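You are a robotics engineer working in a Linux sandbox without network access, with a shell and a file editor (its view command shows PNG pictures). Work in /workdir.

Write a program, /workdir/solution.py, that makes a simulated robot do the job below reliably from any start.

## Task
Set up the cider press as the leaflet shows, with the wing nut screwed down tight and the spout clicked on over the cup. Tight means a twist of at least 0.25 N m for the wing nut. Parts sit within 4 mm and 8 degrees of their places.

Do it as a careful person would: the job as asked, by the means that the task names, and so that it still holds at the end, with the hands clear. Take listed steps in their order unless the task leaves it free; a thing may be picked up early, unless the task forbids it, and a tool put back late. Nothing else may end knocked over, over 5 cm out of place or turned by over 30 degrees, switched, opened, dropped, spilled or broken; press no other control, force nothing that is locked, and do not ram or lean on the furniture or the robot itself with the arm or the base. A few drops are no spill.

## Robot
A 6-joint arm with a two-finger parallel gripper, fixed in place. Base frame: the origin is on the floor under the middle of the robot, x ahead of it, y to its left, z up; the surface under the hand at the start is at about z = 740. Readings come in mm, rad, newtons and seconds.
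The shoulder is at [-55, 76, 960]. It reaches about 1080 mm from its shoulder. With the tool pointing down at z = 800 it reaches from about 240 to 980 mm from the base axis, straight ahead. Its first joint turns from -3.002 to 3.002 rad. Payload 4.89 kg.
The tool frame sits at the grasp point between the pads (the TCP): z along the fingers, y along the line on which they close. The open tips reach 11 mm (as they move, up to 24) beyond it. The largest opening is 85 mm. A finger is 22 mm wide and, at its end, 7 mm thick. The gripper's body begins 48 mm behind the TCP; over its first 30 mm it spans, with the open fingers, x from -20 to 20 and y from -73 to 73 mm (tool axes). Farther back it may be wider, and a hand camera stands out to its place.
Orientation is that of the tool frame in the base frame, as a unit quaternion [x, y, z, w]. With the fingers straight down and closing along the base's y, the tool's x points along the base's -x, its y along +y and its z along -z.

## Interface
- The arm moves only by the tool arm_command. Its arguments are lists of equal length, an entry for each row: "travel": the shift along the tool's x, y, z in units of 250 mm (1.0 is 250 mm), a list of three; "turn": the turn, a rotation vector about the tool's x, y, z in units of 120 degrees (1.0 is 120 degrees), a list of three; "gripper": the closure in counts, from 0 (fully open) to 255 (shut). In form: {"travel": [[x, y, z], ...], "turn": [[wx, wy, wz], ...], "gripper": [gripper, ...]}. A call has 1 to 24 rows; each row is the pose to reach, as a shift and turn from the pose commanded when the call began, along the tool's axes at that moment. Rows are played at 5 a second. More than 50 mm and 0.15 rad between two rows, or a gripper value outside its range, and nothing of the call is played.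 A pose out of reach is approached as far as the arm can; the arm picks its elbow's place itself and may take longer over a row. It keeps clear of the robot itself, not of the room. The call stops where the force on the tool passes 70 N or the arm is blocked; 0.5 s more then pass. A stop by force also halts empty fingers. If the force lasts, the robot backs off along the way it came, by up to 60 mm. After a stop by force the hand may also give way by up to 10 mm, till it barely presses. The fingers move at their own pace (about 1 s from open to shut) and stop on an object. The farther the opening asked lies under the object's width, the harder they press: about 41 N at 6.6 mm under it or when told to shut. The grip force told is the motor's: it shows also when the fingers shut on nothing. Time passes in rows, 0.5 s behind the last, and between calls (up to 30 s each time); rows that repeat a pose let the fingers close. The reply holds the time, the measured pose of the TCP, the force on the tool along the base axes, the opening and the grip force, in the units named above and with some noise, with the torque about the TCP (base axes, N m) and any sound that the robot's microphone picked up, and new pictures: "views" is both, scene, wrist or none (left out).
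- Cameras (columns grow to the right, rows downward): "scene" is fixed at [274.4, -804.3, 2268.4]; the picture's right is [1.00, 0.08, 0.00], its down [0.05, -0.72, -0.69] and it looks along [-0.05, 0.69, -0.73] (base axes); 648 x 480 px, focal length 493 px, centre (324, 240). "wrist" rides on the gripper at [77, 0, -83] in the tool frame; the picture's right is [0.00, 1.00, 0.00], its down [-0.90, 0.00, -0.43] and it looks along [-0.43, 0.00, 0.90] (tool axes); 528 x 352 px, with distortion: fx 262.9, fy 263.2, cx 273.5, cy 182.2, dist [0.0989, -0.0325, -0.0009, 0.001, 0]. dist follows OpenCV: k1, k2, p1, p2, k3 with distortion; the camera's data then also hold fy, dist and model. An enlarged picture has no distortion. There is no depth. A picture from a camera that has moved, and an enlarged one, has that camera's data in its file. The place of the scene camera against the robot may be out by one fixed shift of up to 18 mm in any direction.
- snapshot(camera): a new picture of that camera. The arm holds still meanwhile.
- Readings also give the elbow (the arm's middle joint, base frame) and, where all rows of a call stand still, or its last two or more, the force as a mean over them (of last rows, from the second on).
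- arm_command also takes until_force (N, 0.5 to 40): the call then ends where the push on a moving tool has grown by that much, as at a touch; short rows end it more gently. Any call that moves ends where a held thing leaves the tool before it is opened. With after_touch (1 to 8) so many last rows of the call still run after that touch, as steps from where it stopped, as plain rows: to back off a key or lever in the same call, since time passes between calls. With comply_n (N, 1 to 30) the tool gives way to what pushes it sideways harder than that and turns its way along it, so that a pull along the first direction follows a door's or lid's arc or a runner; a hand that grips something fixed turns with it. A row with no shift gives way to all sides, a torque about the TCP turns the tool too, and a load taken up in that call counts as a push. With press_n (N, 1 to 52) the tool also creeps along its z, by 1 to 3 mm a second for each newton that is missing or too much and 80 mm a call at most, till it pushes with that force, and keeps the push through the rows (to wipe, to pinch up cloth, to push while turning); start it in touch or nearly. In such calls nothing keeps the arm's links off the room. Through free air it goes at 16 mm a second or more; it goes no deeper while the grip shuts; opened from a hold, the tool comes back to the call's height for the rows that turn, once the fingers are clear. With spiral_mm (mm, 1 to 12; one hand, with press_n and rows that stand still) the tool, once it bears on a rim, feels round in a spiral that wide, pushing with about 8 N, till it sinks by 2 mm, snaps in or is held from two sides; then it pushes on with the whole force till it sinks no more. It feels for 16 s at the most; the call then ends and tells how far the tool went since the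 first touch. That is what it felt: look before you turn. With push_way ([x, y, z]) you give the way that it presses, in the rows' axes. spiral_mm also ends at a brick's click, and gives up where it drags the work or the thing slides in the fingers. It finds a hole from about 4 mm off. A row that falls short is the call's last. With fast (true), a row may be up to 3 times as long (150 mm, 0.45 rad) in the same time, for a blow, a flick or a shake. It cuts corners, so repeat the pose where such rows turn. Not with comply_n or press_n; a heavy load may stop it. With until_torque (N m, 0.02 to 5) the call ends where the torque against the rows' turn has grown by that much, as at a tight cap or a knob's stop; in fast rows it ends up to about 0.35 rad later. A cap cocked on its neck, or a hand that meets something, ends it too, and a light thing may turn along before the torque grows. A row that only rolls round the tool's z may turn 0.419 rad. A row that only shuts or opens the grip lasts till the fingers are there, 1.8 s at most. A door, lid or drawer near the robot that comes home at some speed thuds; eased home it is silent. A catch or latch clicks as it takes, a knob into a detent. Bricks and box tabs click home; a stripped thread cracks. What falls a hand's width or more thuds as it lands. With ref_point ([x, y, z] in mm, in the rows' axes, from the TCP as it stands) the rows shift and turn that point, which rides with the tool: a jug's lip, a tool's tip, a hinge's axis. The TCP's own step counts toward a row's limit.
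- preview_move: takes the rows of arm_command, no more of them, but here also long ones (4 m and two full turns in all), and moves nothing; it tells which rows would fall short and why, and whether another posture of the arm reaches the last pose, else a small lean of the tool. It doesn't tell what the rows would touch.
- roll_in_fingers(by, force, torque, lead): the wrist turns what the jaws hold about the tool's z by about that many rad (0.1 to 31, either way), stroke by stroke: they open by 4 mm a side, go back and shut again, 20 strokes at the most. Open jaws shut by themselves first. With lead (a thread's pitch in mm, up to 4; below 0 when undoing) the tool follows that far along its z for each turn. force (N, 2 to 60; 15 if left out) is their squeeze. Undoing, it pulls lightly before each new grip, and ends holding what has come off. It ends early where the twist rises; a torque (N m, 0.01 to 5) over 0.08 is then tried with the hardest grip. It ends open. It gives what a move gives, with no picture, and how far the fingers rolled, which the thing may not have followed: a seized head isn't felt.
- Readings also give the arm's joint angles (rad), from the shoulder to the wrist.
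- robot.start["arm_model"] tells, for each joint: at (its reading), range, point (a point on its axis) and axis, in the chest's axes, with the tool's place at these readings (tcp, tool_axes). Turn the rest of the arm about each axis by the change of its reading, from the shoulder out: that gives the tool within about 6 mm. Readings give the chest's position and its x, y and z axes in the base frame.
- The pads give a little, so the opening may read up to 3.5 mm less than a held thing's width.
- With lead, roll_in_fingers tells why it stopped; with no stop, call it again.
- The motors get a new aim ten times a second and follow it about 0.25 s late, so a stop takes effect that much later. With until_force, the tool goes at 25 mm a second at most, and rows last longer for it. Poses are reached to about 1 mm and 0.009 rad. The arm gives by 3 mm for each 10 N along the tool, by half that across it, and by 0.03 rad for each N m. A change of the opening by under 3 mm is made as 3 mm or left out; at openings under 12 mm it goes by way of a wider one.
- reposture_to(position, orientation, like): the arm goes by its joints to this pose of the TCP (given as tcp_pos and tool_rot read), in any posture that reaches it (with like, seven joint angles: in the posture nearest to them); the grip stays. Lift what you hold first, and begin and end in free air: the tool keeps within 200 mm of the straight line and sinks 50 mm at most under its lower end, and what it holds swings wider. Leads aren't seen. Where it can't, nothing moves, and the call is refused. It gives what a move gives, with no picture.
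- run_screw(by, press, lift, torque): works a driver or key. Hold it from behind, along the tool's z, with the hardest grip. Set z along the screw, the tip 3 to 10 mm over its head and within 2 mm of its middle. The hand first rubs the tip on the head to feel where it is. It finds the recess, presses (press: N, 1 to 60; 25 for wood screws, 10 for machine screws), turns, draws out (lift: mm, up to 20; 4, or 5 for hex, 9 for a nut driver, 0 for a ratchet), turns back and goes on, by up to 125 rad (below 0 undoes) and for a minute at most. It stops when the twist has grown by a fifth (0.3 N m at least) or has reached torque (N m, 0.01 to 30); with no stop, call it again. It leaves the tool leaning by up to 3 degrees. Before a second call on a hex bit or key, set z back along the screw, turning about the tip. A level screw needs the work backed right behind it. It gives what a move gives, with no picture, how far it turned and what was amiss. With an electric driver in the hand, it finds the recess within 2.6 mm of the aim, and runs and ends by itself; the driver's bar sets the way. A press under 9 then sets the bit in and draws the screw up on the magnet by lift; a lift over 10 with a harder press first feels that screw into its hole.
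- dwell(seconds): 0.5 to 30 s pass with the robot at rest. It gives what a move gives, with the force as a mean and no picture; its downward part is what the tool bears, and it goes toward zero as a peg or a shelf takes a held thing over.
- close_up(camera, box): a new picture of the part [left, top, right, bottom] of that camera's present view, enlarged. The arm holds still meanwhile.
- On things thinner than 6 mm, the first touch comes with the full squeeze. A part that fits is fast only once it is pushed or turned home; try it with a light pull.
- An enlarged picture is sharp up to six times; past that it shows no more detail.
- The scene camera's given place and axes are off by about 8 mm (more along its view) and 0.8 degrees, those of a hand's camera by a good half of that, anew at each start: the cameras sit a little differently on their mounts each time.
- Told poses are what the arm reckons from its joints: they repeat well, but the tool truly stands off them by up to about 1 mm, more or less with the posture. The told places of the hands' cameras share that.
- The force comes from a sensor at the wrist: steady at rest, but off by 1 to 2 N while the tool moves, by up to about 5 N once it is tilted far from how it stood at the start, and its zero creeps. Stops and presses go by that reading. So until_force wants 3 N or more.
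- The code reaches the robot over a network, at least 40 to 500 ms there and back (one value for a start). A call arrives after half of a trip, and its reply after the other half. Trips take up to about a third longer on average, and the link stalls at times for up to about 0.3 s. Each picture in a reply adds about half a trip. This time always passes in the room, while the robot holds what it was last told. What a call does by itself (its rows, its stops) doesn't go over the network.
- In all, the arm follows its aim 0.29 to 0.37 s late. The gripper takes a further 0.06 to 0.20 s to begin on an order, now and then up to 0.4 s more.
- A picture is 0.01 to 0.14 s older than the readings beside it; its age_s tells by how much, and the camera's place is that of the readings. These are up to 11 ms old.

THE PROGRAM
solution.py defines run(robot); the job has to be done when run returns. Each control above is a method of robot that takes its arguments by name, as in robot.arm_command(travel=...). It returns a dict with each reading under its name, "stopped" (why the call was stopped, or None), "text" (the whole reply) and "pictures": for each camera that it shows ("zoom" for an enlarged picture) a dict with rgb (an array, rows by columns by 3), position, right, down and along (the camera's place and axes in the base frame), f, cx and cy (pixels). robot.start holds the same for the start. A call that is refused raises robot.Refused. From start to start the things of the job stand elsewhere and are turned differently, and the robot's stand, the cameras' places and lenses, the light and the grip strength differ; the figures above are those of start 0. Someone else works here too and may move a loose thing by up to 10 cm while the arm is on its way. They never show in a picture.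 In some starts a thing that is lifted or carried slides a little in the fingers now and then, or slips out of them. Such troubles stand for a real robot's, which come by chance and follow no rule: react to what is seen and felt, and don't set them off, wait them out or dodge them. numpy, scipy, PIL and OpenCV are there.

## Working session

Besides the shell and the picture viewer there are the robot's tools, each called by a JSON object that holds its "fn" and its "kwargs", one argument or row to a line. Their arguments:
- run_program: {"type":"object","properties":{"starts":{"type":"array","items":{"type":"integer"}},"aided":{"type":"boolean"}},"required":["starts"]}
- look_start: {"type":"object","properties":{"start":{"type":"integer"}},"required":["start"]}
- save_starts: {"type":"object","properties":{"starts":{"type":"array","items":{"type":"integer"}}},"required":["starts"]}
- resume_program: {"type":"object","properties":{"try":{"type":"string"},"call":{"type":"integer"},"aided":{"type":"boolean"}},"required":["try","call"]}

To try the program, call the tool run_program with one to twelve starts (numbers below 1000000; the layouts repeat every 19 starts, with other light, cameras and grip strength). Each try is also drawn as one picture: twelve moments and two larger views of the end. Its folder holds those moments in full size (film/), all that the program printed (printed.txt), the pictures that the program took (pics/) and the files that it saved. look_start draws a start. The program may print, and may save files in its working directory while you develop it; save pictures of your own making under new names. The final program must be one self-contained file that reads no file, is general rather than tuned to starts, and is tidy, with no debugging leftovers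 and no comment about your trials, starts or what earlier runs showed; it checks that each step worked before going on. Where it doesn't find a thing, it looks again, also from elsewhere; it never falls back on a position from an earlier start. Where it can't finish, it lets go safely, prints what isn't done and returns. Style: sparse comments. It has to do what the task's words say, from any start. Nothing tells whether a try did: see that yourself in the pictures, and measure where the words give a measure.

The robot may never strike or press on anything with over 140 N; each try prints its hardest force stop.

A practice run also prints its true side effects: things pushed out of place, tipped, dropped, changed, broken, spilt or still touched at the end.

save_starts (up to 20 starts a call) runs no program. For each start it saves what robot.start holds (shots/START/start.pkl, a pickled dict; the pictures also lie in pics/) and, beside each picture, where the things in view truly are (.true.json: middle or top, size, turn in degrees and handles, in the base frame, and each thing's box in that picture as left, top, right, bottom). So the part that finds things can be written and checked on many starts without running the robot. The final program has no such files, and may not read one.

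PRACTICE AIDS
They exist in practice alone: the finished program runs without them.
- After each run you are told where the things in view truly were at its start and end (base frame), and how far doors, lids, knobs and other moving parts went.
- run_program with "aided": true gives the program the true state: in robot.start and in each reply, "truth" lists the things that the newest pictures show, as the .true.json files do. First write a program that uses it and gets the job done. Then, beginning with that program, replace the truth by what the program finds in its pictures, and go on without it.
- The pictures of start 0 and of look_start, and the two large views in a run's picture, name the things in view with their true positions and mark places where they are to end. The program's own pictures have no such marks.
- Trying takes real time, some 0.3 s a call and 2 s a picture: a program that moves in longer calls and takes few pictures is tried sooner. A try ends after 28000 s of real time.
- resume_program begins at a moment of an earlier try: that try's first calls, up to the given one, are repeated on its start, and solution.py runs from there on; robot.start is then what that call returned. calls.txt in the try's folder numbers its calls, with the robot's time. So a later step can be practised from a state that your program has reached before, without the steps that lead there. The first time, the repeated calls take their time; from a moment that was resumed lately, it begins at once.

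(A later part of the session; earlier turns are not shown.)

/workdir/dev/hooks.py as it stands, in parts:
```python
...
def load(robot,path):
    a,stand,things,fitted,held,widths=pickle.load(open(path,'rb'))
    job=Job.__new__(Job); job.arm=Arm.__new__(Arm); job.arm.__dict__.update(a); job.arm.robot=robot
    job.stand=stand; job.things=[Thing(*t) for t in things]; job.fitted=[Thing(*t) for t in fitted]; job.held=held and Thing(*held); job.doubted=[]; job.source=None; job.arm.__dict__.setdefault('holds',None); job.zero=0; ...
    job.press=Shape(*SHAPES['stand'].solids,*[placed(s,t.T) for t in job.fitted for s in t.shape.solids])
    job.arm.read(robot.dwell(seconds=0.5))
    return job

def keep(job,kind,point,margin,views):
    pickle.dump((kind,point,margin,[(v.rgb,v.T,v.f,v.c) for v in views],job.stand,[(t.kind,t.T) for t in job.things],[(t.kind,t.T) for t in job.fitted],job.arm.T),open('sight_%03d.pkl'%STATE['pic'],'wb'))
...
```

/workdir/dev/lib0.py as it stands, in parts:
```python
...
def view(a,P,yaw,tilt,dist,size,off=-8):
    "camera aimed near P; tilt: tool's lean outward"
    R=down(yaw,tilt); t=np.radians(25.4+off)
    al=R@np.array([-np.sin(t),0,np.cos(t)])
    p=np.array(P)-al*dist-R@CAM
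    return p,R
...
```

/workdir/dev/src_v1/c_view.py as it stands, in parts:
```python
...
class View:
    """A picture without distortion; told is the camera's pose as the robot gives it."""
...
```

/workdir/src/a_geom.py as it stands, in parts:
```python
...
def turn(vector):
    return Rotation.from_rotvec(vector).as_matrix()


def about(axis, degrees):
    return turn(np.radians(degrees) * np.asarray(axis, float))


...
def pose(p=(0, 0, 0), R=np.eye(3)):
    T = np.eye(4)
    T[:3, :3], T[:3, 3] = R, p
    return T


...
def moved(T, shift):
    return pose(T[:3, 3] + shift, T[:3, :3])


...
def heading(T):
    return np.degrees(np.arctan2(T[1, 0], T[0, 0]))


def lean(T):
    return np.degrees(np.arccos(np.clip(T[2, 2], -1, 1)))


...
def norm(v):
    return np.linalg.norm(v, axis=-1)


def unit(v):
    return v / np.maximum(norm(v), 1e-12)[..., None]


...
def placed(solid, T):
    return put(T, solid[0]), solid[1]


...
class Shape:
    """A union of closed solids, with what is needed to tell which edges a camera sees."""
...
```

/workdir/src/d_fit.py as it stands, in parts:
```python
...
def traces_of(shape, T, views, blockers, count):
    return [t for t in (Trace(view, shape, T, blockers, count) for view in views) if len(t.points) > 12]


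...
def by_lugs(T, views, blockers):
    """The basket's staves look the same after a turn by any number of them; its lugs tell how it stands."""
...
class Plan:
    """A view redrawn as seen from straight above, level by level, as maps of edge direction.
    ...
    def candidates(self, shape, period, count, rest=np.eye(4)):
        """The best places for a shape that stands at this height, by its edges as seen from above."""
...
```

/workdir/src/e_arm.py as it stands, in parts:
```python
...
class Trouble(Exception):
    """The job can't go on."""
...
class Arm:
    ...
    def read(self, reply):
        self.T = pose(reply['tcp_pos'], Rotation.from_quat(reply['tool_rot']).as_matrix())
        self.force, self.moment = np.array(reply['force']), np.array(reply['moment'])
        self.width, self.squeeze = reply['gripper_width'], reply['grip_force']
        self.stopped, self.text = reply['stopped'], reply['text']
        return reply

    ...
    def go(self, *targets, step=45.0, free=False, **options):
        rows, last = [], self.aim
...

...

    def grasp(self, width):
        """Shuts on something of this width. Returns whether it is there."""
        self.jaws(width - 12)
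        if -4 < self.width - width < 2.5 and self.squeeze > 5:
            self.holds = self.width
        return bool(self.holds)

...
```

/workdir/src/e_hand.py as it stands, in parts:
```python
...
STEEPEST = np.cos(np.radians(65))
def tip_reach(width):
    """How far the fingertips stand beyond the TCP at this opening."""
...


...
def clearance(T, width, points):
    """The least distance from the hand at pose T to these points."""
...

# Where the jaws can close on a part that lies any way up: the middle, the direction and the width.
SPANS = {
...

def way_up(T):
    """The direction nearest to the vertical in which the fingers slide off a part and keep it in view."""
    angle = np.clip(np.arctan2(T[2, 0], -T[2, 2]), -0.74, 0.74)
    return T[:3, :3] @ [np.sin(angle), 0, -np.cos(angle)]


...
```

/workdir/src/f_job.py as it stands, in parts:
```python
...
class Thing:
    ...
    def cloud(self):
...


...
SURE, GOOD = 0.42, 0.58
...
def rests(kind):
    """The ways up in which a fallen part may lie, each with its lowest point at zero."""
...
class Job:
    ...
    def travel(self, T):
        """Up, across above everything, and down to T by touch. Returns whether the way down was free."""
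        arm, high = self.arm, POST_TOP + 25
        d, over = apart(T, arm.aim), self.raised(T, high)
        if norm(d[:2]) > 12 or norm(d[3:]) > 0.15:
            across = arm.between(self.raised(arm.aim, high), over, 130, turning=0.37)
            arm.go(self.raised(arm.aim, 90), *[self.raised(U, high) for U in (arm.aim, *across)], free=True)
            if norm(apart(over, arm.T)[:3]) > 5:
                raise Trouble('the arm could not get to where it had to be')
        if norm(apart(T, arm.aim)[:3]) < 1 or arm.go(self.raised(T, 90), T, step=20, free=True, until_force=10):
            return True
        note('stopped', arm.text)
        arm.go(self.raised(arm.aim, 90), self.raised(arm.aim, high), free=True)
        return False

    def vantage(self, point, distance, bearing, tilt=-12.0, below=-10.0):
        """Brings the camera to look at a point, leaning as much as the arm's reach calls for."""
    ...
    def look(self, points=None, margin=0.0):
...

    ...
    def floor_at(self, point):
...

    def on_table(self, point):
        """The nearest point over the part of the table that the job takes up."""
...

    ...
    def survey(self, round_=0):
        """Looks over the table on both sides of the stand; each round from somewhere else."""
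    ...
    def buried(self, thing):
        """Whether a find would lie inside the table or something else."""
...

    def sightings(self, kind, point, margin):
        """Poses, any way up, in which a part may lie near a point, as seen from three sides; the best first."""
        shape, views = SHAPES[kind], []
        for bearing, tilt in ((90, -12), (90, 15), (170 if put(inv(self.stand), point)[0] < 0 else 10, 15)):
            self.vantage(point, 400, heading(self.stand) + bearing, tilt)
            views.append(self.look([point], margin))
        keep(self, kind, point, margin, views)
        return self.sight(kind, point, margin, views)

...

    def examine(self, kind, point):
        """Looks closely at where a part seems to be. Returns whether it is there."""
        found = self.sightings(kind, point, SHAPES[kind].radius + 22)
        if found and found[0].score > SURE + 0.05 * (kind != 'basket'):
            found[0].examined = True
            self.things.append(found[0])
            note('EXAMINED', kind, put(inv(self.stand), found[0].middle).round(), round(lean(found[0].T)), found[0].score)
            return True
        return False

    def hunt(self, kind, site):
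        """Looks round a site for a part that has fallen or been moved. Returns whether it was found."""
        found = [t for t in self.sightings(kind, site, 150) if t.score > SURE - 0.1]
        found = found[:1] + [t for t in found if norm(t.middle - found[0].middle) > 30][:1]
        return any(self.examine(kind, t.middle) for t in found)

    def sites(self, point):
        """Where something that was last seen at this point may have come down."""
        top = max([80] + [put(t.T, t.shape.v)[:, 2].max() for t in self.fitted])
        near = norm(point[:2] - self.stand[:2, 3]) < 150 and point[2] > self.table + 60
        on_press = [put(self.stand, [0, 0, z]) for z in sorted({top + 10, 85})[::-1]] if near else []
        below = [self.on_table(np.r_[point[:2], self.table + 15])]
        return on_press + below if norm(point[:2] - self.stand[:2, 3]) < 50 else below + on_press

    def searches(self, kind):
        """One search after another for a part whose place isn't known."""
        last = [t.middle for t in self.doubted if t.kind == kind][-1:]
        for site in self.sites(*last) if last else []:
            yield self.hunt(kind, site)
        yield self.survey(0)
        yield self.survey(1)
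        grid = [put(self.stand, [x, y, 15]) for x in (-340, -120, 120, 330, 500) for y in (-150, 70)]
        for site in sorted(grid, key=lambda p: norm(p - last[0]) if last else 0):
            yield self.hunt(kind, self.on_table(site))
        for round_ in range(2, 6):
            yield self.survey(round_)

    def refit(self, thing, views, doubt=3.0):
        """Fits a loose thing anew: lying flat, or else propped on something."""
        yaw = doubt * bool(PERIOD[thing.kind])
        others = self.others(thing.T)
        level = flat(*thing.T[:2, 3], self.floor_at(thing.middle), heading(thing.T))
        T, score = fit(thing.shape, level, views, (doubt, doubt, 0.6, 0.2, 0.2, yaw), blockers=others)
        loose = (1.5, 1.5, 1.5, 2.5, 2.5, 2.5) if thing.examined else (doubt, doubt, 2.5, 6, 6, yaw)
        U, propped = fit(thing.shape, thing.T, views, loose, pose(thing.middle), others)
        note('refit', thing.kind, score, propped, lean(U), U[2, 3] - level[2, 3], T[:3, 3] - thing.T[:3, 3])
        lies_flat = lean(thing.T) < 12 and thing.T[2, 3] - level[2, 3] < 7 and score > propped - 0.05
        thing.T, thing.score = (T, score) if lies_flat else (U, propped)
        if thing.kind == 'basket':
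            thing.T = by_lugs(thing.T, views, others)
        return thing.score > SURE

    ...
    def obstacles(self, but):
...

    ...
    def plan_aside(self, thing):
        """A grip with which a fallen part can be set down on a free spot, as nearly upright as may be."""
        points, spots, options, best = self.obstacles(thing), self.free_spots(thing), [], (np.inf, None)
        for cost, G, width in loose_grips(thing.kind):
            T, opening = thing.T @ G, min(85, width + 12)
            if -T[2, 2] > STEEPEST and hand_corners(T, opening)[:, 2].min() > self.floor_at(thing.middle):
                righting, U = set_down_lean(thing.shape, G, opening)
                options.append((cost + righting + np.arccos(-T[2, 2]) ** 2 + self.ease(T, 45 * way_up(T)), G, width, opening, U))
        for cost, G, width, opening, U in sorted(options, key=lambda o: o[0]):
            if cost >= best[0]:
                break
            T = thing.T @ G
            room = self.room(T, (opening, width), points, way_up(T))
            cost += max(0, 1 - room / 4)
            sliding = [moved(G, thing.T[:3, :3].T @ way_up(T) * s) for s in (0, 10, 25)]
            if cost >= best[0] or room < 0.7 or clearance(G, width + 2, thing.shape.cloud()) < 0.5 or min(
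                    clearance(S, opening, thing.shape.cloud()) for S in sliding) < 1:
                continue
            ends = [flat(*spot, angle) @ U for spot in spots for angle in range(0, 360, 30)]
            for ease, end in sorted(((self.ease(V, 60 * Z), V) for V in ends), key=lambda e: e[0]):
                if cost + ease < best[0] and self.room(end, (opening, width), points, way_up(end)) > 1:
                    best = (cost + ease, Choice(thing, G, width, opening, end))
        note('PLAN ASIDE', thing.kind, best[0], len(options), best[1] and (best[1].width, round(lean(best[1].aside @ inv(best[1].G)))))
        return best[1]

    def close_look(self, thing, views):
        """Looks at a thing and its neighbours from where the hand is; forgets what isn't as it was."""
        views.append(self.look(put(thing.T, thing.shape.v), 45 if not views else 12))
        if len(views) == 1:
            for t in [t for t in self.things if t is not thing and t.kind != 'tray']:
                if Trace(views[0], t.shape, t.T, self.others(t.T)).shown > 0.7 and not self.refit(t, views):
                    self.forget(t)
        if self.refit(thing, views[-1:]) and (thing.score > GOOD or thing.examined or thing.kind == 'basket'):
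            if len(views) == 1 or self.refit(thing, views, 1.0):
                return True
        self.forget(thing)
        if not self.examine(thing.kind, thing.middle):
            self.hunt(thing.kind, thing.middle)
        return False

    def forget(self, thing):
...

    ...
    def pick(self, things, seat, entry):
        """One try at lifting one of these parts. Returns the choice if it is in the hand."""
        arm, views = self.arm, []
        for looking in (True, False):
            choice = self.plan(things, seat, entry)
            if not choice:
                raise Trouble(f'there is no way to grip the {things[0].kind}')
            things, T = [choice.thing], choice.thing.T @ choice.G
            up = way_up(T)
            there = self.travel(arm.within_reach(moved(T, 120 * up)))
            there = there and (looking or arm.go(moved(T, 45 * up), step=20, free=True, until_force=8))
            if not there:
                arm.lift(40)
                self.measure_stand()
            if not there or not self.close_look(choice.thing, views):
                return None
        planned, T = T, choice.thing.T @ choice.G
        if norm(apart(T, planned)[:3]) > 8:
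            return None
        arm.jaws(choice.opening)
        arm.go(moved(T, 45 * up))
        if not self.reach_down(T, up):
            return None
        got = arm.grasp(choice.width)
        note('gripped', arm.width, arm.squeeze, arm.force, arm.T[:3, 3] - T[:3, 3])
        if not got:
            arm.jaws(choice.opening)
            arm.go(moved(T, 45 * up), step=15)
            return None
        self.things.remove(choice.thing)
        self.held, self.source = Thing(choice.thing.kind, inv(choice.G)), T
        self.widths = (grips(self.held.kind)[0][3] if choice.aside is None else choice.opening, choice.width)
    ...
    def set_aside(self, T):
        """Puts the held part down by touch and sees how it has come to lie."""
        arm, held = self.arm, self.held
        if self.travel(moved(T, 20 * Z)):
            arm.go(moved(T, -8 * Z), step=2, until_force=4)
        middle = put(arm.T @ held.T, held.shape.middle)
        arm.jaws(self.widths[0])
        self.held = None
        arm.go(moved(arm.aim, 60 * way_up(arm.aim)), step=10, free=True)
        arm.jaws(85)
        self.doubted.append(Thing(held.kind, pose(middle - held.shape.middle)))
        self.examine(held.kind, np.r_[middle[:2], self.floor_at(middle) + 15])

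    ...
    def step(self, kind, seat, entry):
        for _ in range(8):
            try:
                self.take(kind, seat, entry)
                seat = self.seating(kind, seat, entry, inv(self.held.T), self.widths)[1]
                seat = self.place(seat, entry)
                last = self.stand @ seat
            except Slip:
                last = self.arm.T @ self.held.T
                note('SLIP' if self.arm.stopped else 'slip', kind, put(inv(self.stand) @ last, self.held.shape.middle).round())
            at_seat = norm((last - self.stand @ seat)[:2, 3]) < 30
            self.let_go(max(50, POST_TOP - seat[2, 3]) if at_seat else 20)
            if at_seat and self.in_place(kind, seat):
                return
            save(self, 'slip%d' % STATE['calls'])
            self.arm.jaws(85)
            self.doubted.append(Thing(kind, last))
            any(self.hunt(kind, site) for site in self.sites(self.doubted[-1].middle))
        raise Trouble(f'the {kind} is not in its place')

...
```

{"fn": "run_program", "kwargs": {
  "starts": [0,4,9,12]
}}

```text
start 0: the program ran to its end; ended at 1904 s after 720 calls; force stops 0; side effects: none; picture: runs/023_start0/film.png
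truly, at the start (base frame, mm): cider press stand middle [614.0, 317.0, 852.0], turned -45.0 degrees; drain plate middle [421.0, 414.0, 756.0], turned -45.0 degrees; apple pulp basket middle [412.0, 582.0, 783.0], turned -45.0 degrees; half board middle [818.0, 228.0, 760.0], turned -45.0 degrees; half board middle [914.0, 132.0, 760.0], turned -45.0 degrees; press block middle [690.0, 163.0, 757.0], turned 45.0 degrees; press block middle [724.0, 129.0, 757.0], turned 45.0 degrees; press block middle [746.0, 50.0, 757.0], turned -24.0 degrees; press block middle [815.0, 141.0, 757.0], turned 147.0 degrees; pressure plate middle [872.0, 45.0, 756.0], turned -45.0 degrees; cider cup middle [552.0, 511.0, 766.0], turned 120.0 degrees; wing nut middle [822.0, -89.0, 754.0], turned -3.0 degrees; juice spout middle [270.0, 487.0, 758.0], turned 22.0 degrees; painted tray middle [412.0, 504.0, 747.0], turned -45.0 degrees; coffee jug middle [337.0, 973.0, 975.0], turned 45.0 degrees
truly, at the end (base frame, mm): cider press stand middle [613.0, 318.0, 852.0], turned -45.0 degrees; drain plate middle [637.0, 342.0, 818.0], turned -44.0 degrees; apple pulp basket middle [636.0, 343.0, 849.0], turned -44.0 degrees; press block middle [461.0, 185.0, 751.0], turned 20.0 degrees; pressure plate middle [872.0, 45.0, 756.0], turned -45.0 degrees; cider cup middle [552.0, 511.0, 766.0], turned 120.0 degrees; wing nut middle [822.0, -89.0, 754.0], turned -3.0 degrees; painted tray middle [801.0, 115.0, 747.0], turned -45.0 degrees
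[95 p24] DROP A half board [206.  47. 244.]
[114 p30] EXAMINED half board [220.  11.  27.] 89 0.72
[115 p30] PLAN ASIDE half board 5.5 221 (13.6, 42)
[119 p31] PLAN ASIDE half board 5.5 221 (13.6, 42)
[143 p35] EXAMINED half board [-218. -111.   20.] 0 0.8
[186 p42] DROP B half board [118. -27. 262.]
[204 p48] EXAMINED half board [108.  32.  14.] 179 0.73
[205 p48] PLAN ASIDE half board 10.63 144 (44.3, 96)
[208 p49] PLAN ASIDE half board 10.55 160 (44.3, 96)
[228 p53] EXAMINED half board [-229. -115.   21.] 179 0.81
[229 p53] PLAN ASIDE half board 8.4 148 (44.3, 66)
[233 p54] PLAN ASIDE half board 8.42 92 (44.3, 66)
[256 p58] EXAMINED half board [-188. -127.   20.] 0 0.82
[300 p67] DROP A block [211. -91. 131.]
[318 p73] EXAMINED block [220. -44.  15.] 89 0.77
[319 p73] PLAN ASIDE block 3.24 56 (82.3, 12)
[322 p74] PLAN ASIDE block 3.16 63 (82.3, 12)
[342 p78] EXAMINED block [-215.  -98.   17.] 0 0.72
[397 p89] DROP B block [ 213. -106.  260.]
[415 p95] EXAMINED block [289.  13.  27.] 94 0.73
[416 p95] PLAN ASIDE block 3.46 88 (82.3, 10)
[419 p96] PLAN ASIDE block 3.61 88 (82.3, 10)
[441 p100] EXAMINED block [-216.  -95.   17.] 0 0.78
[482 p107] DROP B block [ 77.  -9. 260.]
[500 p113] EXAMINED block [234. -16.  15.] 89 0.72
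[501 p113] PLAN ASIDE block 3.01 46 (82.3, 10)
[504 p114] PLAN ASIDE block 3.01 52 (82.3, 10)
[526 p118] EXAMINED block [-216.  -94.   17.] 0 0.78
[562 p130] EXAMINED block [-230.   -9.   17.] 0 0.81
[605 p137] DROP B block [ 26. -71. 260.]
[719 p190] PLAN ASIDE block inf 192 None
Stopped: there is no way to grip the block. Not done: block, pressure plate, wing nut, cup, spout

start 4: the program ran to its end; ended at 415 s after 176 calls; force stops 0; side effects: none; picture: runs/023_start4/film.png
truly, at the start (base frame, mm): cider press stand middle [614.0, 317.0, 852.0], turned -45.0 degrees; drain plate middle [404.0, 413.0, 756.0], turned -41.0 degrees; apple pulp basket middle [385.0, 580.0, 783.0], turned -41.0 degrees; half board middle [818.0, 228.0, 760.0], turned -45.0 degrees; half board middle [914.0, 132.0, 760.0], turned -45.0 degrees; press block middle [689.0, 175.0, 757.0], turned -137.0 degrees; press block middle [703.0, 106.0, 757.0], turned -120.0 degrees; press block middle [817.0, -8.0, 757.0], turned 103.0 degrees; press block middle [792.0, 61.0, 757.0], turned 45.0 degrees; pressure plate middle [872.0, 45.0, 756.0], turned -45.0 degrees; cider cup middle [491.0, 504.0, 766.0], turned -41.0 degrees; wing nut middle [713.0, -34.0, 754.0], turned 4.0 degrees; painted tray middle [390.0, 503.0, 747.0], turned -41.0 degrees; painted tray middle [801.0, 115.0, 747.0], turned -45.0 degrees
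truly, at the end (base frame, mm): cider press stand middle [614.0, 317.0, 852.0], turned -45.0 degrees; drain plate middle [638.0, 341.0, 818.0], turned -57.0 degrees; apple pulp basket middle [638.0, 340.0, 849.0], turned -45.0 degrees; half board middle [660.0, 362.0, 885.0], turned -45.0 degrees; half board middle [772.0, 271.0, 760.0], turned -135.0 degrees; press block middle [689.0, 175.0, 757.0], turned -137.0 degrees; press block middle [703.0, 106.0, 757.0], turned -120.0 degrees; press block middle [817.0, -9.0, 757.0], turned 103.0 degrees; press block middle [792.0, 61.0, 757.0], turned 45.0 degrees; pressure plate middle [872.0, 45.0, 756.0], turned -45.0 degrees; cider cup middle [491.0, 504.0, 766.0], turned -41.0 degrees; wing nut middle [713.0, -34.0, 754.0], turned 4.0 degrees; juice spout middle [331.0, 490.0, 758.0], turned -180.0 degrees; cider press leaflet middle [877.0, 527.0, 873.0], turned -38.0 degrees; painted tray middle [801.0, 115.0, 747.0], turned -45.0 degrees
[95 p24] DROP A half board [206.  48. 244.]
[113 p30] EXAMINED half board [217.  43.  20.] 0 0.75
[155 p37] DROP B half board [118. -27. 263.]
[174 p43] EXAMINED half board [144.  46.  19.] 157 0.8
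[175 p43] PLAN ASIDE half board inf 44 None
Stopped: there is no way to grip the half board. Not done: half board, block, block, block, block, pressure plate, wing nut, cup, spout

start 9: the program ran to its end; ended at 1385 s after 612 calls; force stops 0; side effects: none; picture: runs/023_start9/film.png
truly, at the start (base frame, mm): cider press stand middle [578.0, 352.0, 852.0], turned -45.0 degrees; drain plate middle [385.0, 449.0, 756.0], turned -45.0 degrees; apple pulp basket middle [377.0, 617.0, 783.0], turned -45.0 degrees; half board middle [782.0, 263.0, 760.0], turned -45.0 degrees; half board middle [879.0, 167.0, 760.0], turned -45.0 degrees; press block middle [655.0, 198.0, 757.0], turned 45.0 degrees; press block middle [689.0, 164.0, 757.0], turned 45.0 degrees; press block middle [723.0, 130.0, 757.0], turned 45.0 degrees; press block middle [757.0, 96.0, 757.0], turned 45.0 degrees; pressure plate middle [837.0, 80.0, 756.0], turned -45.0 degrees; cider cup middle [494.0, 529.0, 766.0], turned -45.0 degrees; wing nut middle [803.0, -48.0, 757.0], turned 125.0 degrees; juice spout middle [312.0, 510.0, 758.0], turned -76.0 degrees; painted tray middle [766.0, 151.0, 747.0], turned -45.0 degrees
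truly, at the end (base frame, mm): cider press stand middle [578.0, 352.0, 852.0], turned -45.0 degrees; apple pulp basket middle [602.0, 377.0, 849.0], turned -45.0 degrees; half board middle [581.0, 355.0, 885.0], turned 135.0 degrees; press block middle [586.0, 359.0, 916.0], turned 135.0 degrees; press block middle [620.0, 393.0, 916.0], turned 135.0 degrees; pressure plate middle [603.0, 377.0, 937.0], turned 42.0 degrees; cider cup middle [494.0, 529.0, 766.0], turned -45.0 degrees; wing nut middle [777.0, 24.0, 759.0], turned -143.0 degrees; juice spout middle [312.0, 510.0, 758.0], turned -76.0 degrees; painted tray middle [766.0, 151.0, 747.0], turned -45.0 degrees
[96 p24] DROP A half board [207.  49.  93.]
[116 p30] EXAMINED half board [216.  48.  20.] 0 0.63
[158 p37] DROP A half board [343.  49. 154.]
[176 p43] EXAMINED half board [329.  36.  20.] 0 0.64
[219 p50] DROP A block [307. -88. 108.]
[237 p56] EXAMINED block [306. -36.  16.] 2 0.58
[274 p65] EXAMINED block [163. -88.  17.] 1 0.58
[290 p67] DROP B block [ 55. -37. 259.]
[308 p73] EXAMINED block [193. -57.  17.] 0 0.62
[351 p80] DROP B block [119. -23. 259.]
[370 p86] EXAMINED block [ 191. -146.   19.] 92 0.59
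[371 p86] PLAN ASIDE block 6.02 76 (22, 42)
[374 p87] PLAN ASIDE block 2.87 88 (82.3, 4)
[397 p91] EXAMINED block [-337.    9.   17.] 1 0.58
[438 p98] DROP A block [219. -97. 214.]
[456 p104] EXAMINED block [320.  20.  14.] 89 0.61
[457 p104] PLAN ASIDE block 3.08 40 (82.3, 4)
[460 p105] PLAN ASIDE block 2.8 63 (82.3, 10)
[482 p109] EXAMINED block [212. -99.  17.] 1 0.62
[519 p118] EXAMINED pressure plate [324. -55.  16.] 1 0.62
[533 p120] DROP A pressure plate [324. -56.  80.]
[551 p126] EXAMINED pressure plate [324. -56.  16.] 1 0.68
[592 p133] DROP A wing nut [ 443. -156.  198.]
[610 p139] EXAMINED wing nut [ 373. -123.   18.] 138 0.58
[611 p139] PLAN ASIDE wing nut inf 18 None
Stopped: there is no way to grip the wing nut. Not done: wing nut, cup, spout

start 12: the program ran to its end; ended at 2688 s after 1069 calls; force stops 0; side effects: cider cup was dropped, not set down; cider board0 was dropped, not set down; cider plate was dropped, not set down; cider board1 was dropped, not set down; cider nut was dropped, not set down; picture: runs/023_start12/film.png
truly, at the start (base frame, mm): cider press stand middle [614.0, 388.0, 852.0], turned -45.0 degrees; drain plate middle [420.0, 553.0, 756.0], turned -50.0 degrees; apple pulp basket middle [427.0, 722.0, 783.0], turned -50.0 degrees; half board middle [818.0, 292.0, 760.0], turned -45.0 degrees; half board middle [914.0, 196.0, 760.0], turned -45.0 degrees; press block middle [690.0, 226.0, 757.0], turned 45.0 degrees; press block middle [724.0, 192.0, 757.0], turned 45.0 degrees; press block middle [832.0, 192.0, 757.0], turned 135.0 degrees; press block middle [777.0, -30.0, 751.0], turned 164.0 degrees; pressure plate middle [872.0, 108.0, 756.0], turned -45.0 degrees; cider cup middle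 [526.0, 650.0, 766.0], turned 142.0 degrees; wing nut middle [807.0, 49.0, 760.0], turned -45.0 degrees; juice spout middle [314.0, 685.0, 758.0], turned 67.0 degrees
truly, at the end (base frame, mm): cider press stand middle [614.0, 388.0, 852.0], turned -45.0 degrees; drain plate middle [638.0, 412.0, 818.0], turned -51.0 degrees; apple pulp basket middle [638.0, 413.0, 849.0], turned -45.0 degrees; half board middle [660.0, 434.0, 885.0], turned -45.0 degrees; half board middle [617.0, 391.0, 885.0], turned 135.0 degrees; press block middle [622.0, 396.0, 916.0], turned 135.0 degrees; press block middle [622.0, 430.0, 902.0], turned -135.0 degrees; press block middle [656.0, 396.0, 902.0], turned 45.0 degrees; press block middle [656.0, 429.0, 916.0], turned 136.0 degrees; pressure plate middle [639.0, 412.0, 937.0], turned 46.0 degrees; cider cup middle [551.0, 325.0, 774.0], turned 10.0 degrees; wing nut middle [638.0, 412.0, 961.0], turned 2.0 degrees; juice spout middle [568.0, 342.0, 816.0], turned -45.0 degrees; painted tray middle [802.0, 179.0, 747.0], turned -45.0 degrees
[96 p24] DROP A half board [212.  41. 228.]
[114 p30] EXAMINED half board [225.  30.  21.] 1 0.74
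[156 p37] DROP B half board [200. -15. 263.]
[174 p43] EXAMINED half board [121. -28.  22.] 90 0.77
[175 p43] PLAN ASIDE half board 6.16 165 (28, 42)
[178 p44] PLAN ASIDE half board 6.15 165 (28, 42)
[201 p48] EXAMINED half board [-257.  -30.   21.] 1 0.75
[243 p55] SLIP block [212. -18. 259.]
[259 p61] EXAMINED block [122. -38.  11.] 1 0.8
[260 p61] PLAN ASIDE block 0.72 158 (82.3, 0)
[264 p62] PLAN ASIDE block 0.77 180 (82.3, 0)
[285 p66] EXAMINED block [283.   6.  17.] 0 0.8
[330 p75] DROP B block [ 87. -44. 259.]
[348 p81] EXAMINED block [226.  15.  15.] 90 0.84
[349 p81] PLAN ASIDE block 3.17 64 (82.3, 19)
[352 p82] PLAN ASIDE block 3.22 60 (82.3, 19)
[372 p86] EXAMINED block [-265.  -53.   17.] 1 0.75
[418 p95] DROP B block [ 35. -53. 260.]
[494 p121] EXAMINED block [ 115. -182.   10.] 91 0.77
[495 p121] PLAN ASIDE block 2.85 63 (82.3, 4)
[498 p122] PLAN ASIDE block 3.09 48 (82.3, 10)
[508 p123] SLIP block [ 114. -182.   48.]
[524 p129] EXAMINED block [ 107. -186.   10.] 89 0.71
[525 p129] PLAN ASIDE block 3.39 71 (82.3, 10)
[528 p130] PLAN ASIDE block 3.82 54 (82.3, 16)
[538 p131] SLIP block [ 145. -123.  269.]
[555 p137] EXAMINED block [ 166. -104.   20.] 3 0.77
[569 p139] DROP A block [ 165. -105.   88.]
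[588 p145] EXAMINED block [163. -97.  20.] 4 0.76
[629 p152] DROP A pressure plate [381. -50. 223.]
[647 p158] EXAMINED pressure plate [378. -47.  16.] 1 0.78
[686 p165] DROP A wing nut [ 375. -137.  232.]
[704 p171] EXAMINED wing nut [ 376. -137.   21.] 1 0.75
[717 p173] SLIP wing nut [222. -82. 263.]
[734 p179] EXAMINED wing nut [367. -79.  21.] 1 0.74
[891 p201] DROP B cup [-82. -54. 268.]
[909 p207] EXAMINED cup [-109.  -80.   27.] 26 0.79
[921 p209] SLIP cup [-108.  -81.   68.]
[937 p215] EXAMINED cup [-155.  -90.   21.] 0 0.83
[976 p222] DROP A spout [-421.  -36.  123.]
[995 p228] EXAMINED spout [-421.  -37.   18.] 1 0.65
[1009 p230] SLIP spout [-332.  -51.  261.]
[1025 p236] EXAMINED spout [-373.  -46.   19.] 1 0.67
The cider press is set up.
```

```bash
cd /workdir; sed -n '/^\[605 /,$p' runs/023_start0/notes.txt | cut -c1-170 | head -50; python3 - <<'E'
import cv2,numpy as np
ims=[cv2.imread(f) for f in ['runs/023_start4/exam_043.jpg','runs/023_start9/exam_139.jpg','runs/023_start0/exam_048.jpg']]
cv2.imwrite('/tmp/a.png',cv2.resize(np.vstack(ims),None,fx=0.8,fy=0.8,interpolation=cv2.INTER_AREA))
E
```

```text
[605 p137] DROP B block [ 26. -71. 260.]
[607 p137] slip block [ 25. -71. 260.]
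[610 p137] CHECKPOINT slip610
[617 p140] sightings block 150 (-105, 20, 24, 57, 0.29) (113, -12, 20, 16, 0.25) (112, -39, 15, 78, 0.18)
[623 p143] sightings block 150 (73, -73, 184, 99, 0.41) (70, -83, 207, 68, 0.34) (-72, 135, 211, 55, 0.31) (73, -52, 183, 76, 0.31) (-3, 128, 184, 62, 0.29) (69, 129, 198
[629 p146] sightings block 65.55 (102, -92, 183, 12, 0.27) (13, -107, 196, 91, 0.26) (102, -68, 186, 19, 0.23) (98, -88, 179, 84, 0.23) (102, -89, 181, 72, 0.22) (101, -6
[635 p149] sightings block 65.55 (-10, 126, 262, 95, 0.34) (-7, 159, 244, 49, 0.27) (22, 179, 233, 96, 0.26) (-13, 145, 245, 79, 0.25) (14, 148, 231, 54, 0.23) (-14, 125,
[641 p152] sightings block 150 (-99, -94, 61, 55, 0.34) (83, -93, 127, 76, 0.3) (-90, 24, 87, 54, 0.29) (83, -33, 129, 76, 0.27) (86, -81, 109, 64, 0.26) (95, -51, 74, 71
[647 p155] sightings block 65.55 (-111, -113, 62, 30, 0.27) (-110, -108, 59, 60, 0.25) (-110, -78, 60, 59, 0.24) (-104, -105, 61, 89, 0.22) (-107, -110, 62, 17, 0.22) (-1
[653 p158] sightings block 65.55 (-110, -11, 62, 72, 0.25) (-108, 1, 82, 70, 0.22) (-109, 20, 67, 71, 0.21) (-108, 25, 104, 97, 0.2) (-105, 23, 91, 16, 0.19) (-105, 13, 8
[660 p161] sightings block 150 (113, -119, 24, 76, 0.33) (-107, 18, 24, 51, 0.23)
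[666 p164] sightings block 65.55 (118, -91, 43, 70, 0.28) (113, -110, 25, 32, 0.22) (113, -109, 34, 80, 0.2) (113, -97, 32, 85, 0.18) (113, -99, 25, 33, 0.17) (51, -98, 5
[673 p167] sightings block 150 (72, -82, 184, 99, 0.37) (-3, 121, 227, 47, 0.33) (-5, 128, 231, 93, 0.3) (71, 130, 196, 64, 0.29) (60, 128, 197, 64, 0.27) (-6, 116, 226, 
[679 p170] sightings block 65.55 (103, -98, 192, 56, 0.26) (103, -101, 194, 63, 0.22) (101, -78, 199, 71, 0.21) (101, -88, 185, 75, 0.21) (104, -83, 188, 19, 0.19) (103, 
[685 p173] sightings block 65.55 (-92, 150, 221, 55, 0.34) (-25, 145, 177, 68, 0.29) (-71, 134, 185, 64, 0.27) (-39, 146, 241, 89, 0.26) (-40, 149, 203, 82, 0.24) (-122, 
[692 p176] sightings block 150 (-85, -50, 112, 72, 0.38) (-91, 9, 94, 52, 0.3) (-86, -32, 109, 72, 0.28) (93, -53, 62, 92, 0.25) (93, -56, 84, 69, 0.22) (94, -67, 79, 73,
[698 p179] sightings block 65.55 (-99, -68, 106, 91, 0.3) (-104, -70, 124, 71, 0.23) (-104, -51, 128, 73, 0.22) (-104, -54, 134, 68, 0.21) (-103, -70, 143, 93, 0.21) (-10
[704 p182] sightings block 65.55 (-103, 0, 51, 91, 0.28) (-104, 22, 55, 58, 0.23) (-110, 2, 73, 72, 0.22) (-107, 33, 59, 70, 0.21) (-106, 14, 67, 70, 0.2) (-107, 9, 96, 9
[718 p190] found block [553.93 146.29  11.33] 0.42
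[719 p190] plan block inf
[719 p190] PLAN ASIDE block inf 192 None
```

View /tmp/a.png

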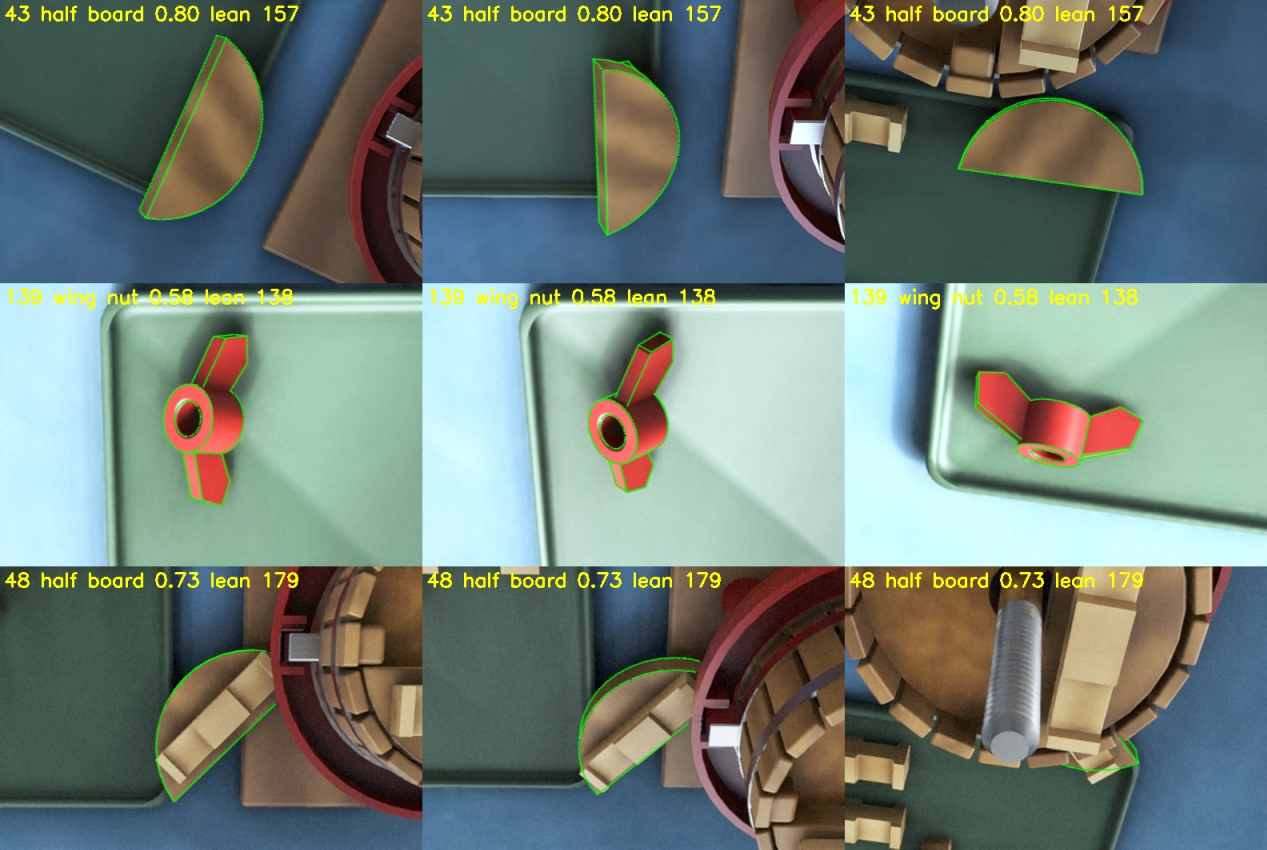

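```bash
cd /workdir; python3 - <<'E'
p='src/e_hand.py'; s=open(p).read()
a,b=s.index("# Where the jaws can close"),s.index("def way_up(")
s=s[:a]+'''def pinch(q, x, tip):
    """Where the jaws come to rest on points (in the tool's axes) with the pads at x and their ends at tip;
    None unless they meet faces that lie opposite each other."""
    def under(grown):
        return q[(np.abs(q[:, 0] - x) < 11 + grown) & (q[:, 2] < tip + grown)]

    held, sure, more = under(0), under(-2), under(3)
    if len(sure) < 4 or not 3 < np.ptp(sure[:, 1]) < 83 or np.ptp(more[:, 1]) > np.ptp(sure[:, 1]) + 2.2:
        return None
    lo, hi = held[:, 1].min(), held[:, 1].max()
    a, b = held[held[:, 1] < lo + 0.6, ::2], held[held[:, 1] > hi - 0.6, ::2]
    skew = norm(np.maximum(0, np.maximum(a.min(0) - b.max(0), b.min(0) - a.max(0))))
    return (lo, hi) if skew < 0.2 * (hi - lo) and hi - lo < 83 else None


def loose_grips(kind, down):
    """Ways to close the jaws on a part that lies any way up: (cost, tool pose in its frame, width held)."""
    shape, level = SHAPES[kind], unit(np.cross(down, [0.6, 0.8, 0.01]))
    square = [X, Y] if PERIOD[kind] and kind != 'basket' else [about(Z, a) @ X for a in range(0, 180, 18)]
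    axes = [(0, y) for y in square + [Z]] + [(1.5, about(down, a) @ level) for a in range(0, 180, 15)]
    for (cost, y), angle in itertools.product(axes, range(-60, 61, 10)):
        z = about(y, angle) @ unit(down - (down @ y) * y)
        if z @ down < STEEPEST:
            continue
        R = np.column_stack([np.cross(y, z), y, z])
        q, middle = shape.cloud() @ R, shape.middle @ R
        for walls in (q[q[:, 1] - middle[1] > 35], q[q[:, 1] - middle[1] < -35]) if kind == 'basket' else (q,):
            for x in middle[0] + np.array([0, -12, 12, -24, 24]):
                strip = walls[np.abs(walls[:, 0] - x) < 14]
                for depth in (6, 10, 14, 19, 25, 31) if len(strip) else ():
                    tip = strip[:, 2].min() + depth
                    jaws = pinch(strip, x, tip)
                    for side in (0, 180) if jaws else ():
                        width = jaws[1] - jaws[0]
                        G = pose(R @ [x, sum(jaws) / 2, tip - tip_reach(width)], R @ about(Z, side))
                        yield cost + 0.5 * (width > 78) + abs(x - middle[0]) / 40 + 6 / depth, G, width


'''+s[b:]
open(p,'w').write(s)

p='src/e_arm.py'; s=open(p).read()
s=s.replace('''    def grasp(self, width):
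        """Shuts on something of this width. Returns whether it is there."""
        self.jaws(width - 12)
        if -4 < self.width - width < 2.5 and self.squeeze > 5:
''','''    def grasp(self, width, leeway=0.0):
        """Shuts on something of this width. Returns whether it is there."""
        self.jaws(width - 12 - leeway)
        if max(1.5, width - 4 - leeway) < self.width < width + 2.5 + leeway and self.squeeze > 5:
''')
open(p,'w').write(s)

p='src/f_job.py'; s=open(p).read()
a,b=s.index("    def sightings("),s.index("    def examine(")
s=s[:a]+'''    def relief(self, point):
        """Returns a function that tells how high the known things stand at places round a point."""
        def cells(points):
            return tuple(np.clip((points[:, :2] - point[:2]) / 5 + 70, 0, 139).astype(int).T)

        heights, points = np.full((140, 140), self.table), self.obstacles(None)
        np.maximum.at(heights, cells(points), points[:, 2])
        return lambda points: heights[cells(points)]

    def sightings(self, kind, point, margin):
        """Poses, any way up, in which a part may lie near a point, as seen from three sides; the best first."""
        x, views = put(inv(self.stand), point)[0], []
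        for bearing, tilt in ((90, -12), (90, 15), (10 if x > 230 or -200 < x < 0 else 170, 15)):
            self.vantage(point, 400, heading(self.stand) + bearing, tilt)
            views.append(self.look([point], margin))
        keep(self, kind, point, margin, views)
        return self.sight(kind, point, margin, views)

    def guesses(self, kind, point, margin, view):
        """Poses that one view suggests for a part near a point, each resting on what lies under it."""
        shape, relief, z = SHAPES[kind], self.relief(point), max(self.floor_at(point), point[2] - 15)
        known = [(self.press, self.stand)] + [(t.shape, t.T) for t in self.things]
        plan = Plan(view, z, max(1.2, margin / 75), point, 1.3 * margin, known)
        found = [Thing(kind, T, merit - put(rest, shape.middle)[2] / 300) for rest in rests(kind)
                 for T, merit in plan.candidates(shape, 360 if rest[2, 2] < 1 else PERIOD[kind], 4, rest)]
        for guess in sorted(found, key=lambda t: -t.score):
            ray, risen = view.eye - guess.middle, 0.0
            for _ in range(2):
                points = guess.cloud()[::5]
                rise = np.percentile(relief(points) - points[:, 2], 88)
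                guess.T, risen = moved(guess.T, rise * ray / ray[2]), risen + rise
            if abs(risen) < 45 and not self.buried(guess):
                yield guess

    def sight(self, kind, point, margin, views):
        shape, others, found = SHAPES[kind], self.others(), []
        for guess in itertools.islice(self.guesses(kind, point, margin, views[0]), 30):
            along = pose(guess.middle, turn(np.cross(Z, unit(views[0].eye - guess.middle))))
            T = fit(shape, guess.T, views, (1.5, 1.5, 10, 7, 7, 4), along, others)[0]
            thing = Thing(kind, *fit(shape, T, views, (1, 1, 2, 3, 3, 2), pose(put(T, shape.middle)), others))
            if not self.buried(thing) and norm(self.on_table(thing.middle) - thing.middle) < 30:
                found.append(thing)
        found.sort(key=lambda t: (0.3 - t.score) * sum(len(trace.points) for trace in traces_of(shape, t.T, views, others, 350)))
        for thing in found[:1] if kind == 'basket' else []:
            thing.T = by_lugs(thing.T, views, others)
        note('sightings', kind, margin, *[(*put(inv(self.stand), t.middle).astype(int).tolist(), round(lean(t.T)), round(t.score, 2)) for t in found[:24:4]])
        return found

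'''+s[b:]
s=s.replace("if t.score > SURE - 0.1]","if t.score > SURE - 0.06]")
a,b=s.index("    def sites("),s.index("    def refit(")
s=s[:a]+'''    def sites(self, point):
        """Where something that was last seen at this point may have come down, the likeliest first."""
        top = max([70] + [put(t.T, t.shape.v)[:, 2].max() for t in self.fitted if t.kind != 'wing nut'])
        away = norm(point[:2] - self.stand[:2, 3])
        levels = sorted({top + 15, min(top, 150) + 15, 85}, reverse=True) * int(away < 150 and point[2] > self.table + 60)
        on_press = [put(self.stand, [0, 0, z]) for z in levels]
        below = [self.on_table(np.r_[point[:2], self.table + 15])]
        return on_press + below if away < 50 else below + on_press

    def searches(self, kind):
        """One search after another for a part whose place isn't known."""
        last = [t.middle for t in self.doubted if t.kind == kind][-1:]
        grid = [put(self.stand, [x, y, 15]) for x in (-340, -120, 120, 330, 500) for y in (-160, 70)]
        grid.sort(key=lambda p: norm(p - last[0]) if last else 0)
        sites = self.sites(*last) + grid if last else grid
        for round_ in range(6):
            for site in sites[4 * round_:4 * round_ + 4] if last else []:
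                yield self.hunt(kind, site)
            yield self.survey(round_)
        for site in [] if last else sites:
            yield self.hunt(kind, site)

'''+s[b:]
s=s.replace("for cost, G, width in loose_grips(thing.kind):","for cost, G, width in loose_grips(thing.kind, -thing.T[2, :3]):")
s=s.replace("clearance(G, width + 2, thing.shape.cloud()) < 0.5 or min(","clearance(G, width + 3, thing.shape.cloud()) < 0.3 or min(")
s=s.replace('''            if not choice:
                raise Trouble(f'there is no way to grip the {things[0].kind}')
''','''            if not choice:
                if things[0].examined:
                    raise Trouble(f'there is no way to grip the {things[0].kind}')
                return self.second_look(things[0])
''')
s=s.replace('''        self.forget(thing)
        if not self.examine(thing.kind, thing.middle):
            self.hunt(thing.kind, thing.middle)
        return False
''','''        self.second_look(thing)
        return False

    def second_look(self, thing):
        self.forget(thing)
        if not self.examine(thing.kind, thing.middle) and thing.score_before > 0.5:
            self.hunt(thing.kind, thing.middle)
'''.replace(" and thing.score_before > 0.5",""))
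s=s.replace("got = arm.grasp(choice.width)","got = arm.grasp(choice.width, 0 if choice.aside is None else 12)")
s=s.replace("arm.go(moved(T, -8 * Z), step=2, until_force=4)","arm.go(moved(T, -15 * Z), step=2, until_force=4)")
s=s.replace("for U in (arm.aim, *across)], free=True)","for U in (arm.aim, *across)],\n                   step=22 if self.held else 45, free=True)")
s=s.replace("""            arm.jaws(self.widths[0])
        self.held = None
        arm.go(moved(arm.aim, 60""","XX")
s=s.replace("        arm.jaws(self.widths[0])\n        self.held = None\n        arm.go(moved(arm.aim, 60","        arm.jaws(max(self.widths[0], arm.width + 8))\n        self.held = None\n        arm.go(moved(arm.aim, 60")
s=s.replace("""            self.doubted.append(Thing(kind, last))
""","""            self.doubted.append(Thing(kind, last))
""")
open(p,'w').write(s)
E
cat > dev/offline.py <<'E'
import os; os.makedirs('/tmp/off',exist_ok=True); os.chdir('/tmp/off')
exec(open('/workdir/dev/hooks.py').read())
fit=_fit
def note(*a): print('   ',*[round(float(x),2) if isinstance(x,(float,np.floating)) else x for x in a])
class FakeRobot:
    def __init__(s,n): s.start=pickle.load(open(f'/workdir/shots/{n%19}/start.pkl','rb'))
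def scene(path):
    kind,point,margin,vs,stand,things,fitted,armT=pickle.load(open(path,'rb'))
    job=Job(FakeRobot(int(path.split('_start')[1].split('/')[0]))); job.stand=stand
    job.things=[Thing(*t) for t in things]; job.fitted=[Thing(*t) for t in fitted]; job.arm.T=job.arm.aim=armT
    job.press=Shape(*SHAPES['stand'].solids,*[placed(s,t.T) for t in job.fitted for s in t.shape.solids])
    views=[View(dict(position=T[:3,3],right=T[:3,0],down=T[:3,1],along=T[:3,2],f=f[0],fy=f[1],cx=c[0]+.5,cy=c[1]+.5,rgb=rgb)) for rgb,T,f,c in vs]
    return job,kind,point,margin,views
E
cat > /tmp/t1.py <<'E'
exec(open('/workdir/dev/offline.py').read())
for p in ['023_start4/sight_043','023_start9/sight_139','023_start0/sight_048','023_start0/sight_053','023_start0/sight_095','023_start12/sight_207','023_start12/sight_043']:
    job,kind,point,margin,views=scene(f'/workdir/runs/{p}.pkl')
    t=time.time(); f=job.sight(kind,point,margin,views); print(p,round(time.time()-t,1))
    job.things.append(f[0]); t=time.time(); c=job.plan_aside(f[0]); print('  plan',round(time.time()-t,1), c and (round(lean(f[0].T@c.G@pose(R=about(X,180)))),round(lean(c.aside@pose(R=about(X,180))))))
E
python3 /tmp/t1.py
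```

```text
    sightings half board 80.1 (144, 45, 19, 157, 0.81) (144, 45, 19, 158, 0.78) (141, 46, 21, 175, 0.52) (143, 60, 19, 158, 0.46) (144, 10, 16, 169, 0.28)
023_start4/sight_043 12.7
    PLAN ASIDE half board 10.61 491 (np.float64(43.160035772695316), 86)
  plan 1.2 (37, 64)
    sightings wing nut 61.1 (373, -123, 17, 138, 0.58) (379, -124, 24, 42, 0.34) (374, -123, 12, 115, 0.28) (373, -123, 12, 74, 0.21) (380, -123, 16, 14, 0.17)
023_start9/sight_139 7.2
    PLAN ASIDE wing nut 4.65 762 (np.float64(73.60000000000001), 24)
  plan 0.8 (50, 64)
    sightings half board 80.1 (115, 45, 14, 179, 0.49) (114, 42, 19, 151, 0.36) (107, 30, 35, 144, 0.34) (113, 37, 40, 31, 0.3) (112, 13, 34, 112, 0.28) (117, 42, 27, 18, 0.28)
023_start0/sight_048 13.8
    PLAN ASIDE half board 10.33 1256 (np.float64(44.287190585387876), 87)
  plan 1.9 (30, 64)
    sightings half board 80.1 (-229, -114, 20, 179, 0.8) (-229, -114, 20, 178, 0.78) (-221, -101, 20, 179, 0.55) (-240, -123, 17, 174, 0.44) (-235, -126, 27, 158, 0.32) (-127, -97, 27, 78, 0.26)
023_start0/sight_053 13.5
    PLAN ASIDE half board 8.35 1283 (np.float64(41.71765769088344), 56)
  plan 1.1 (60, 64)
    sightings block 65.55 (288, 13, 26, 86, 0.73) (288, 13, 26, 86, 0.73) (291, 40, 15, 9, 0.31) (286, 12, 27, 3, 0.29) (288, 13, 40, 15, 0.27) (289, 14, 51, 76, 0.25)
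023_start0/sight_095 6.1
    PLAN ASIDE block 3.9 1269 (np.float64(82.3), 22)
  plan 1.1 (17, 64)
    sightings cup 56.13 (-111, -79, 20, 12, 0.41) (-110, -80, 30, 172, 0.4)
023_start12/sight_207 2.3
    PLAN ASIDE cup 0.26 6078 (np.float64(55.2443165797347), 0)
  plan 5.2 (1, 12)
    sightings half board 80.1 (121, -27, 21, 90, 0.77) (118, -17, 20, 89, 0.5) (107, -32, 21, 89, 0.44) (108, -35, 21, 90, 0.39) (107, -34, 41, 89, 0.34) (114, -49, 24, 92, 0.32)
023_start12/sight_043 13.0
    PLAN ASIDE half board 3.49 1100 (np.float64(80.5), 0)
  plan 1.1 (50, 40)/workdir/src/f_job.py:429: RuntimeWarning: invalid value encountered in arccos
  options.append((cost + righting + np.arccos(-T[2, 2]) ** 2 + self.ease(T, 45 * way_up(T)), G, width, opening, U))
```

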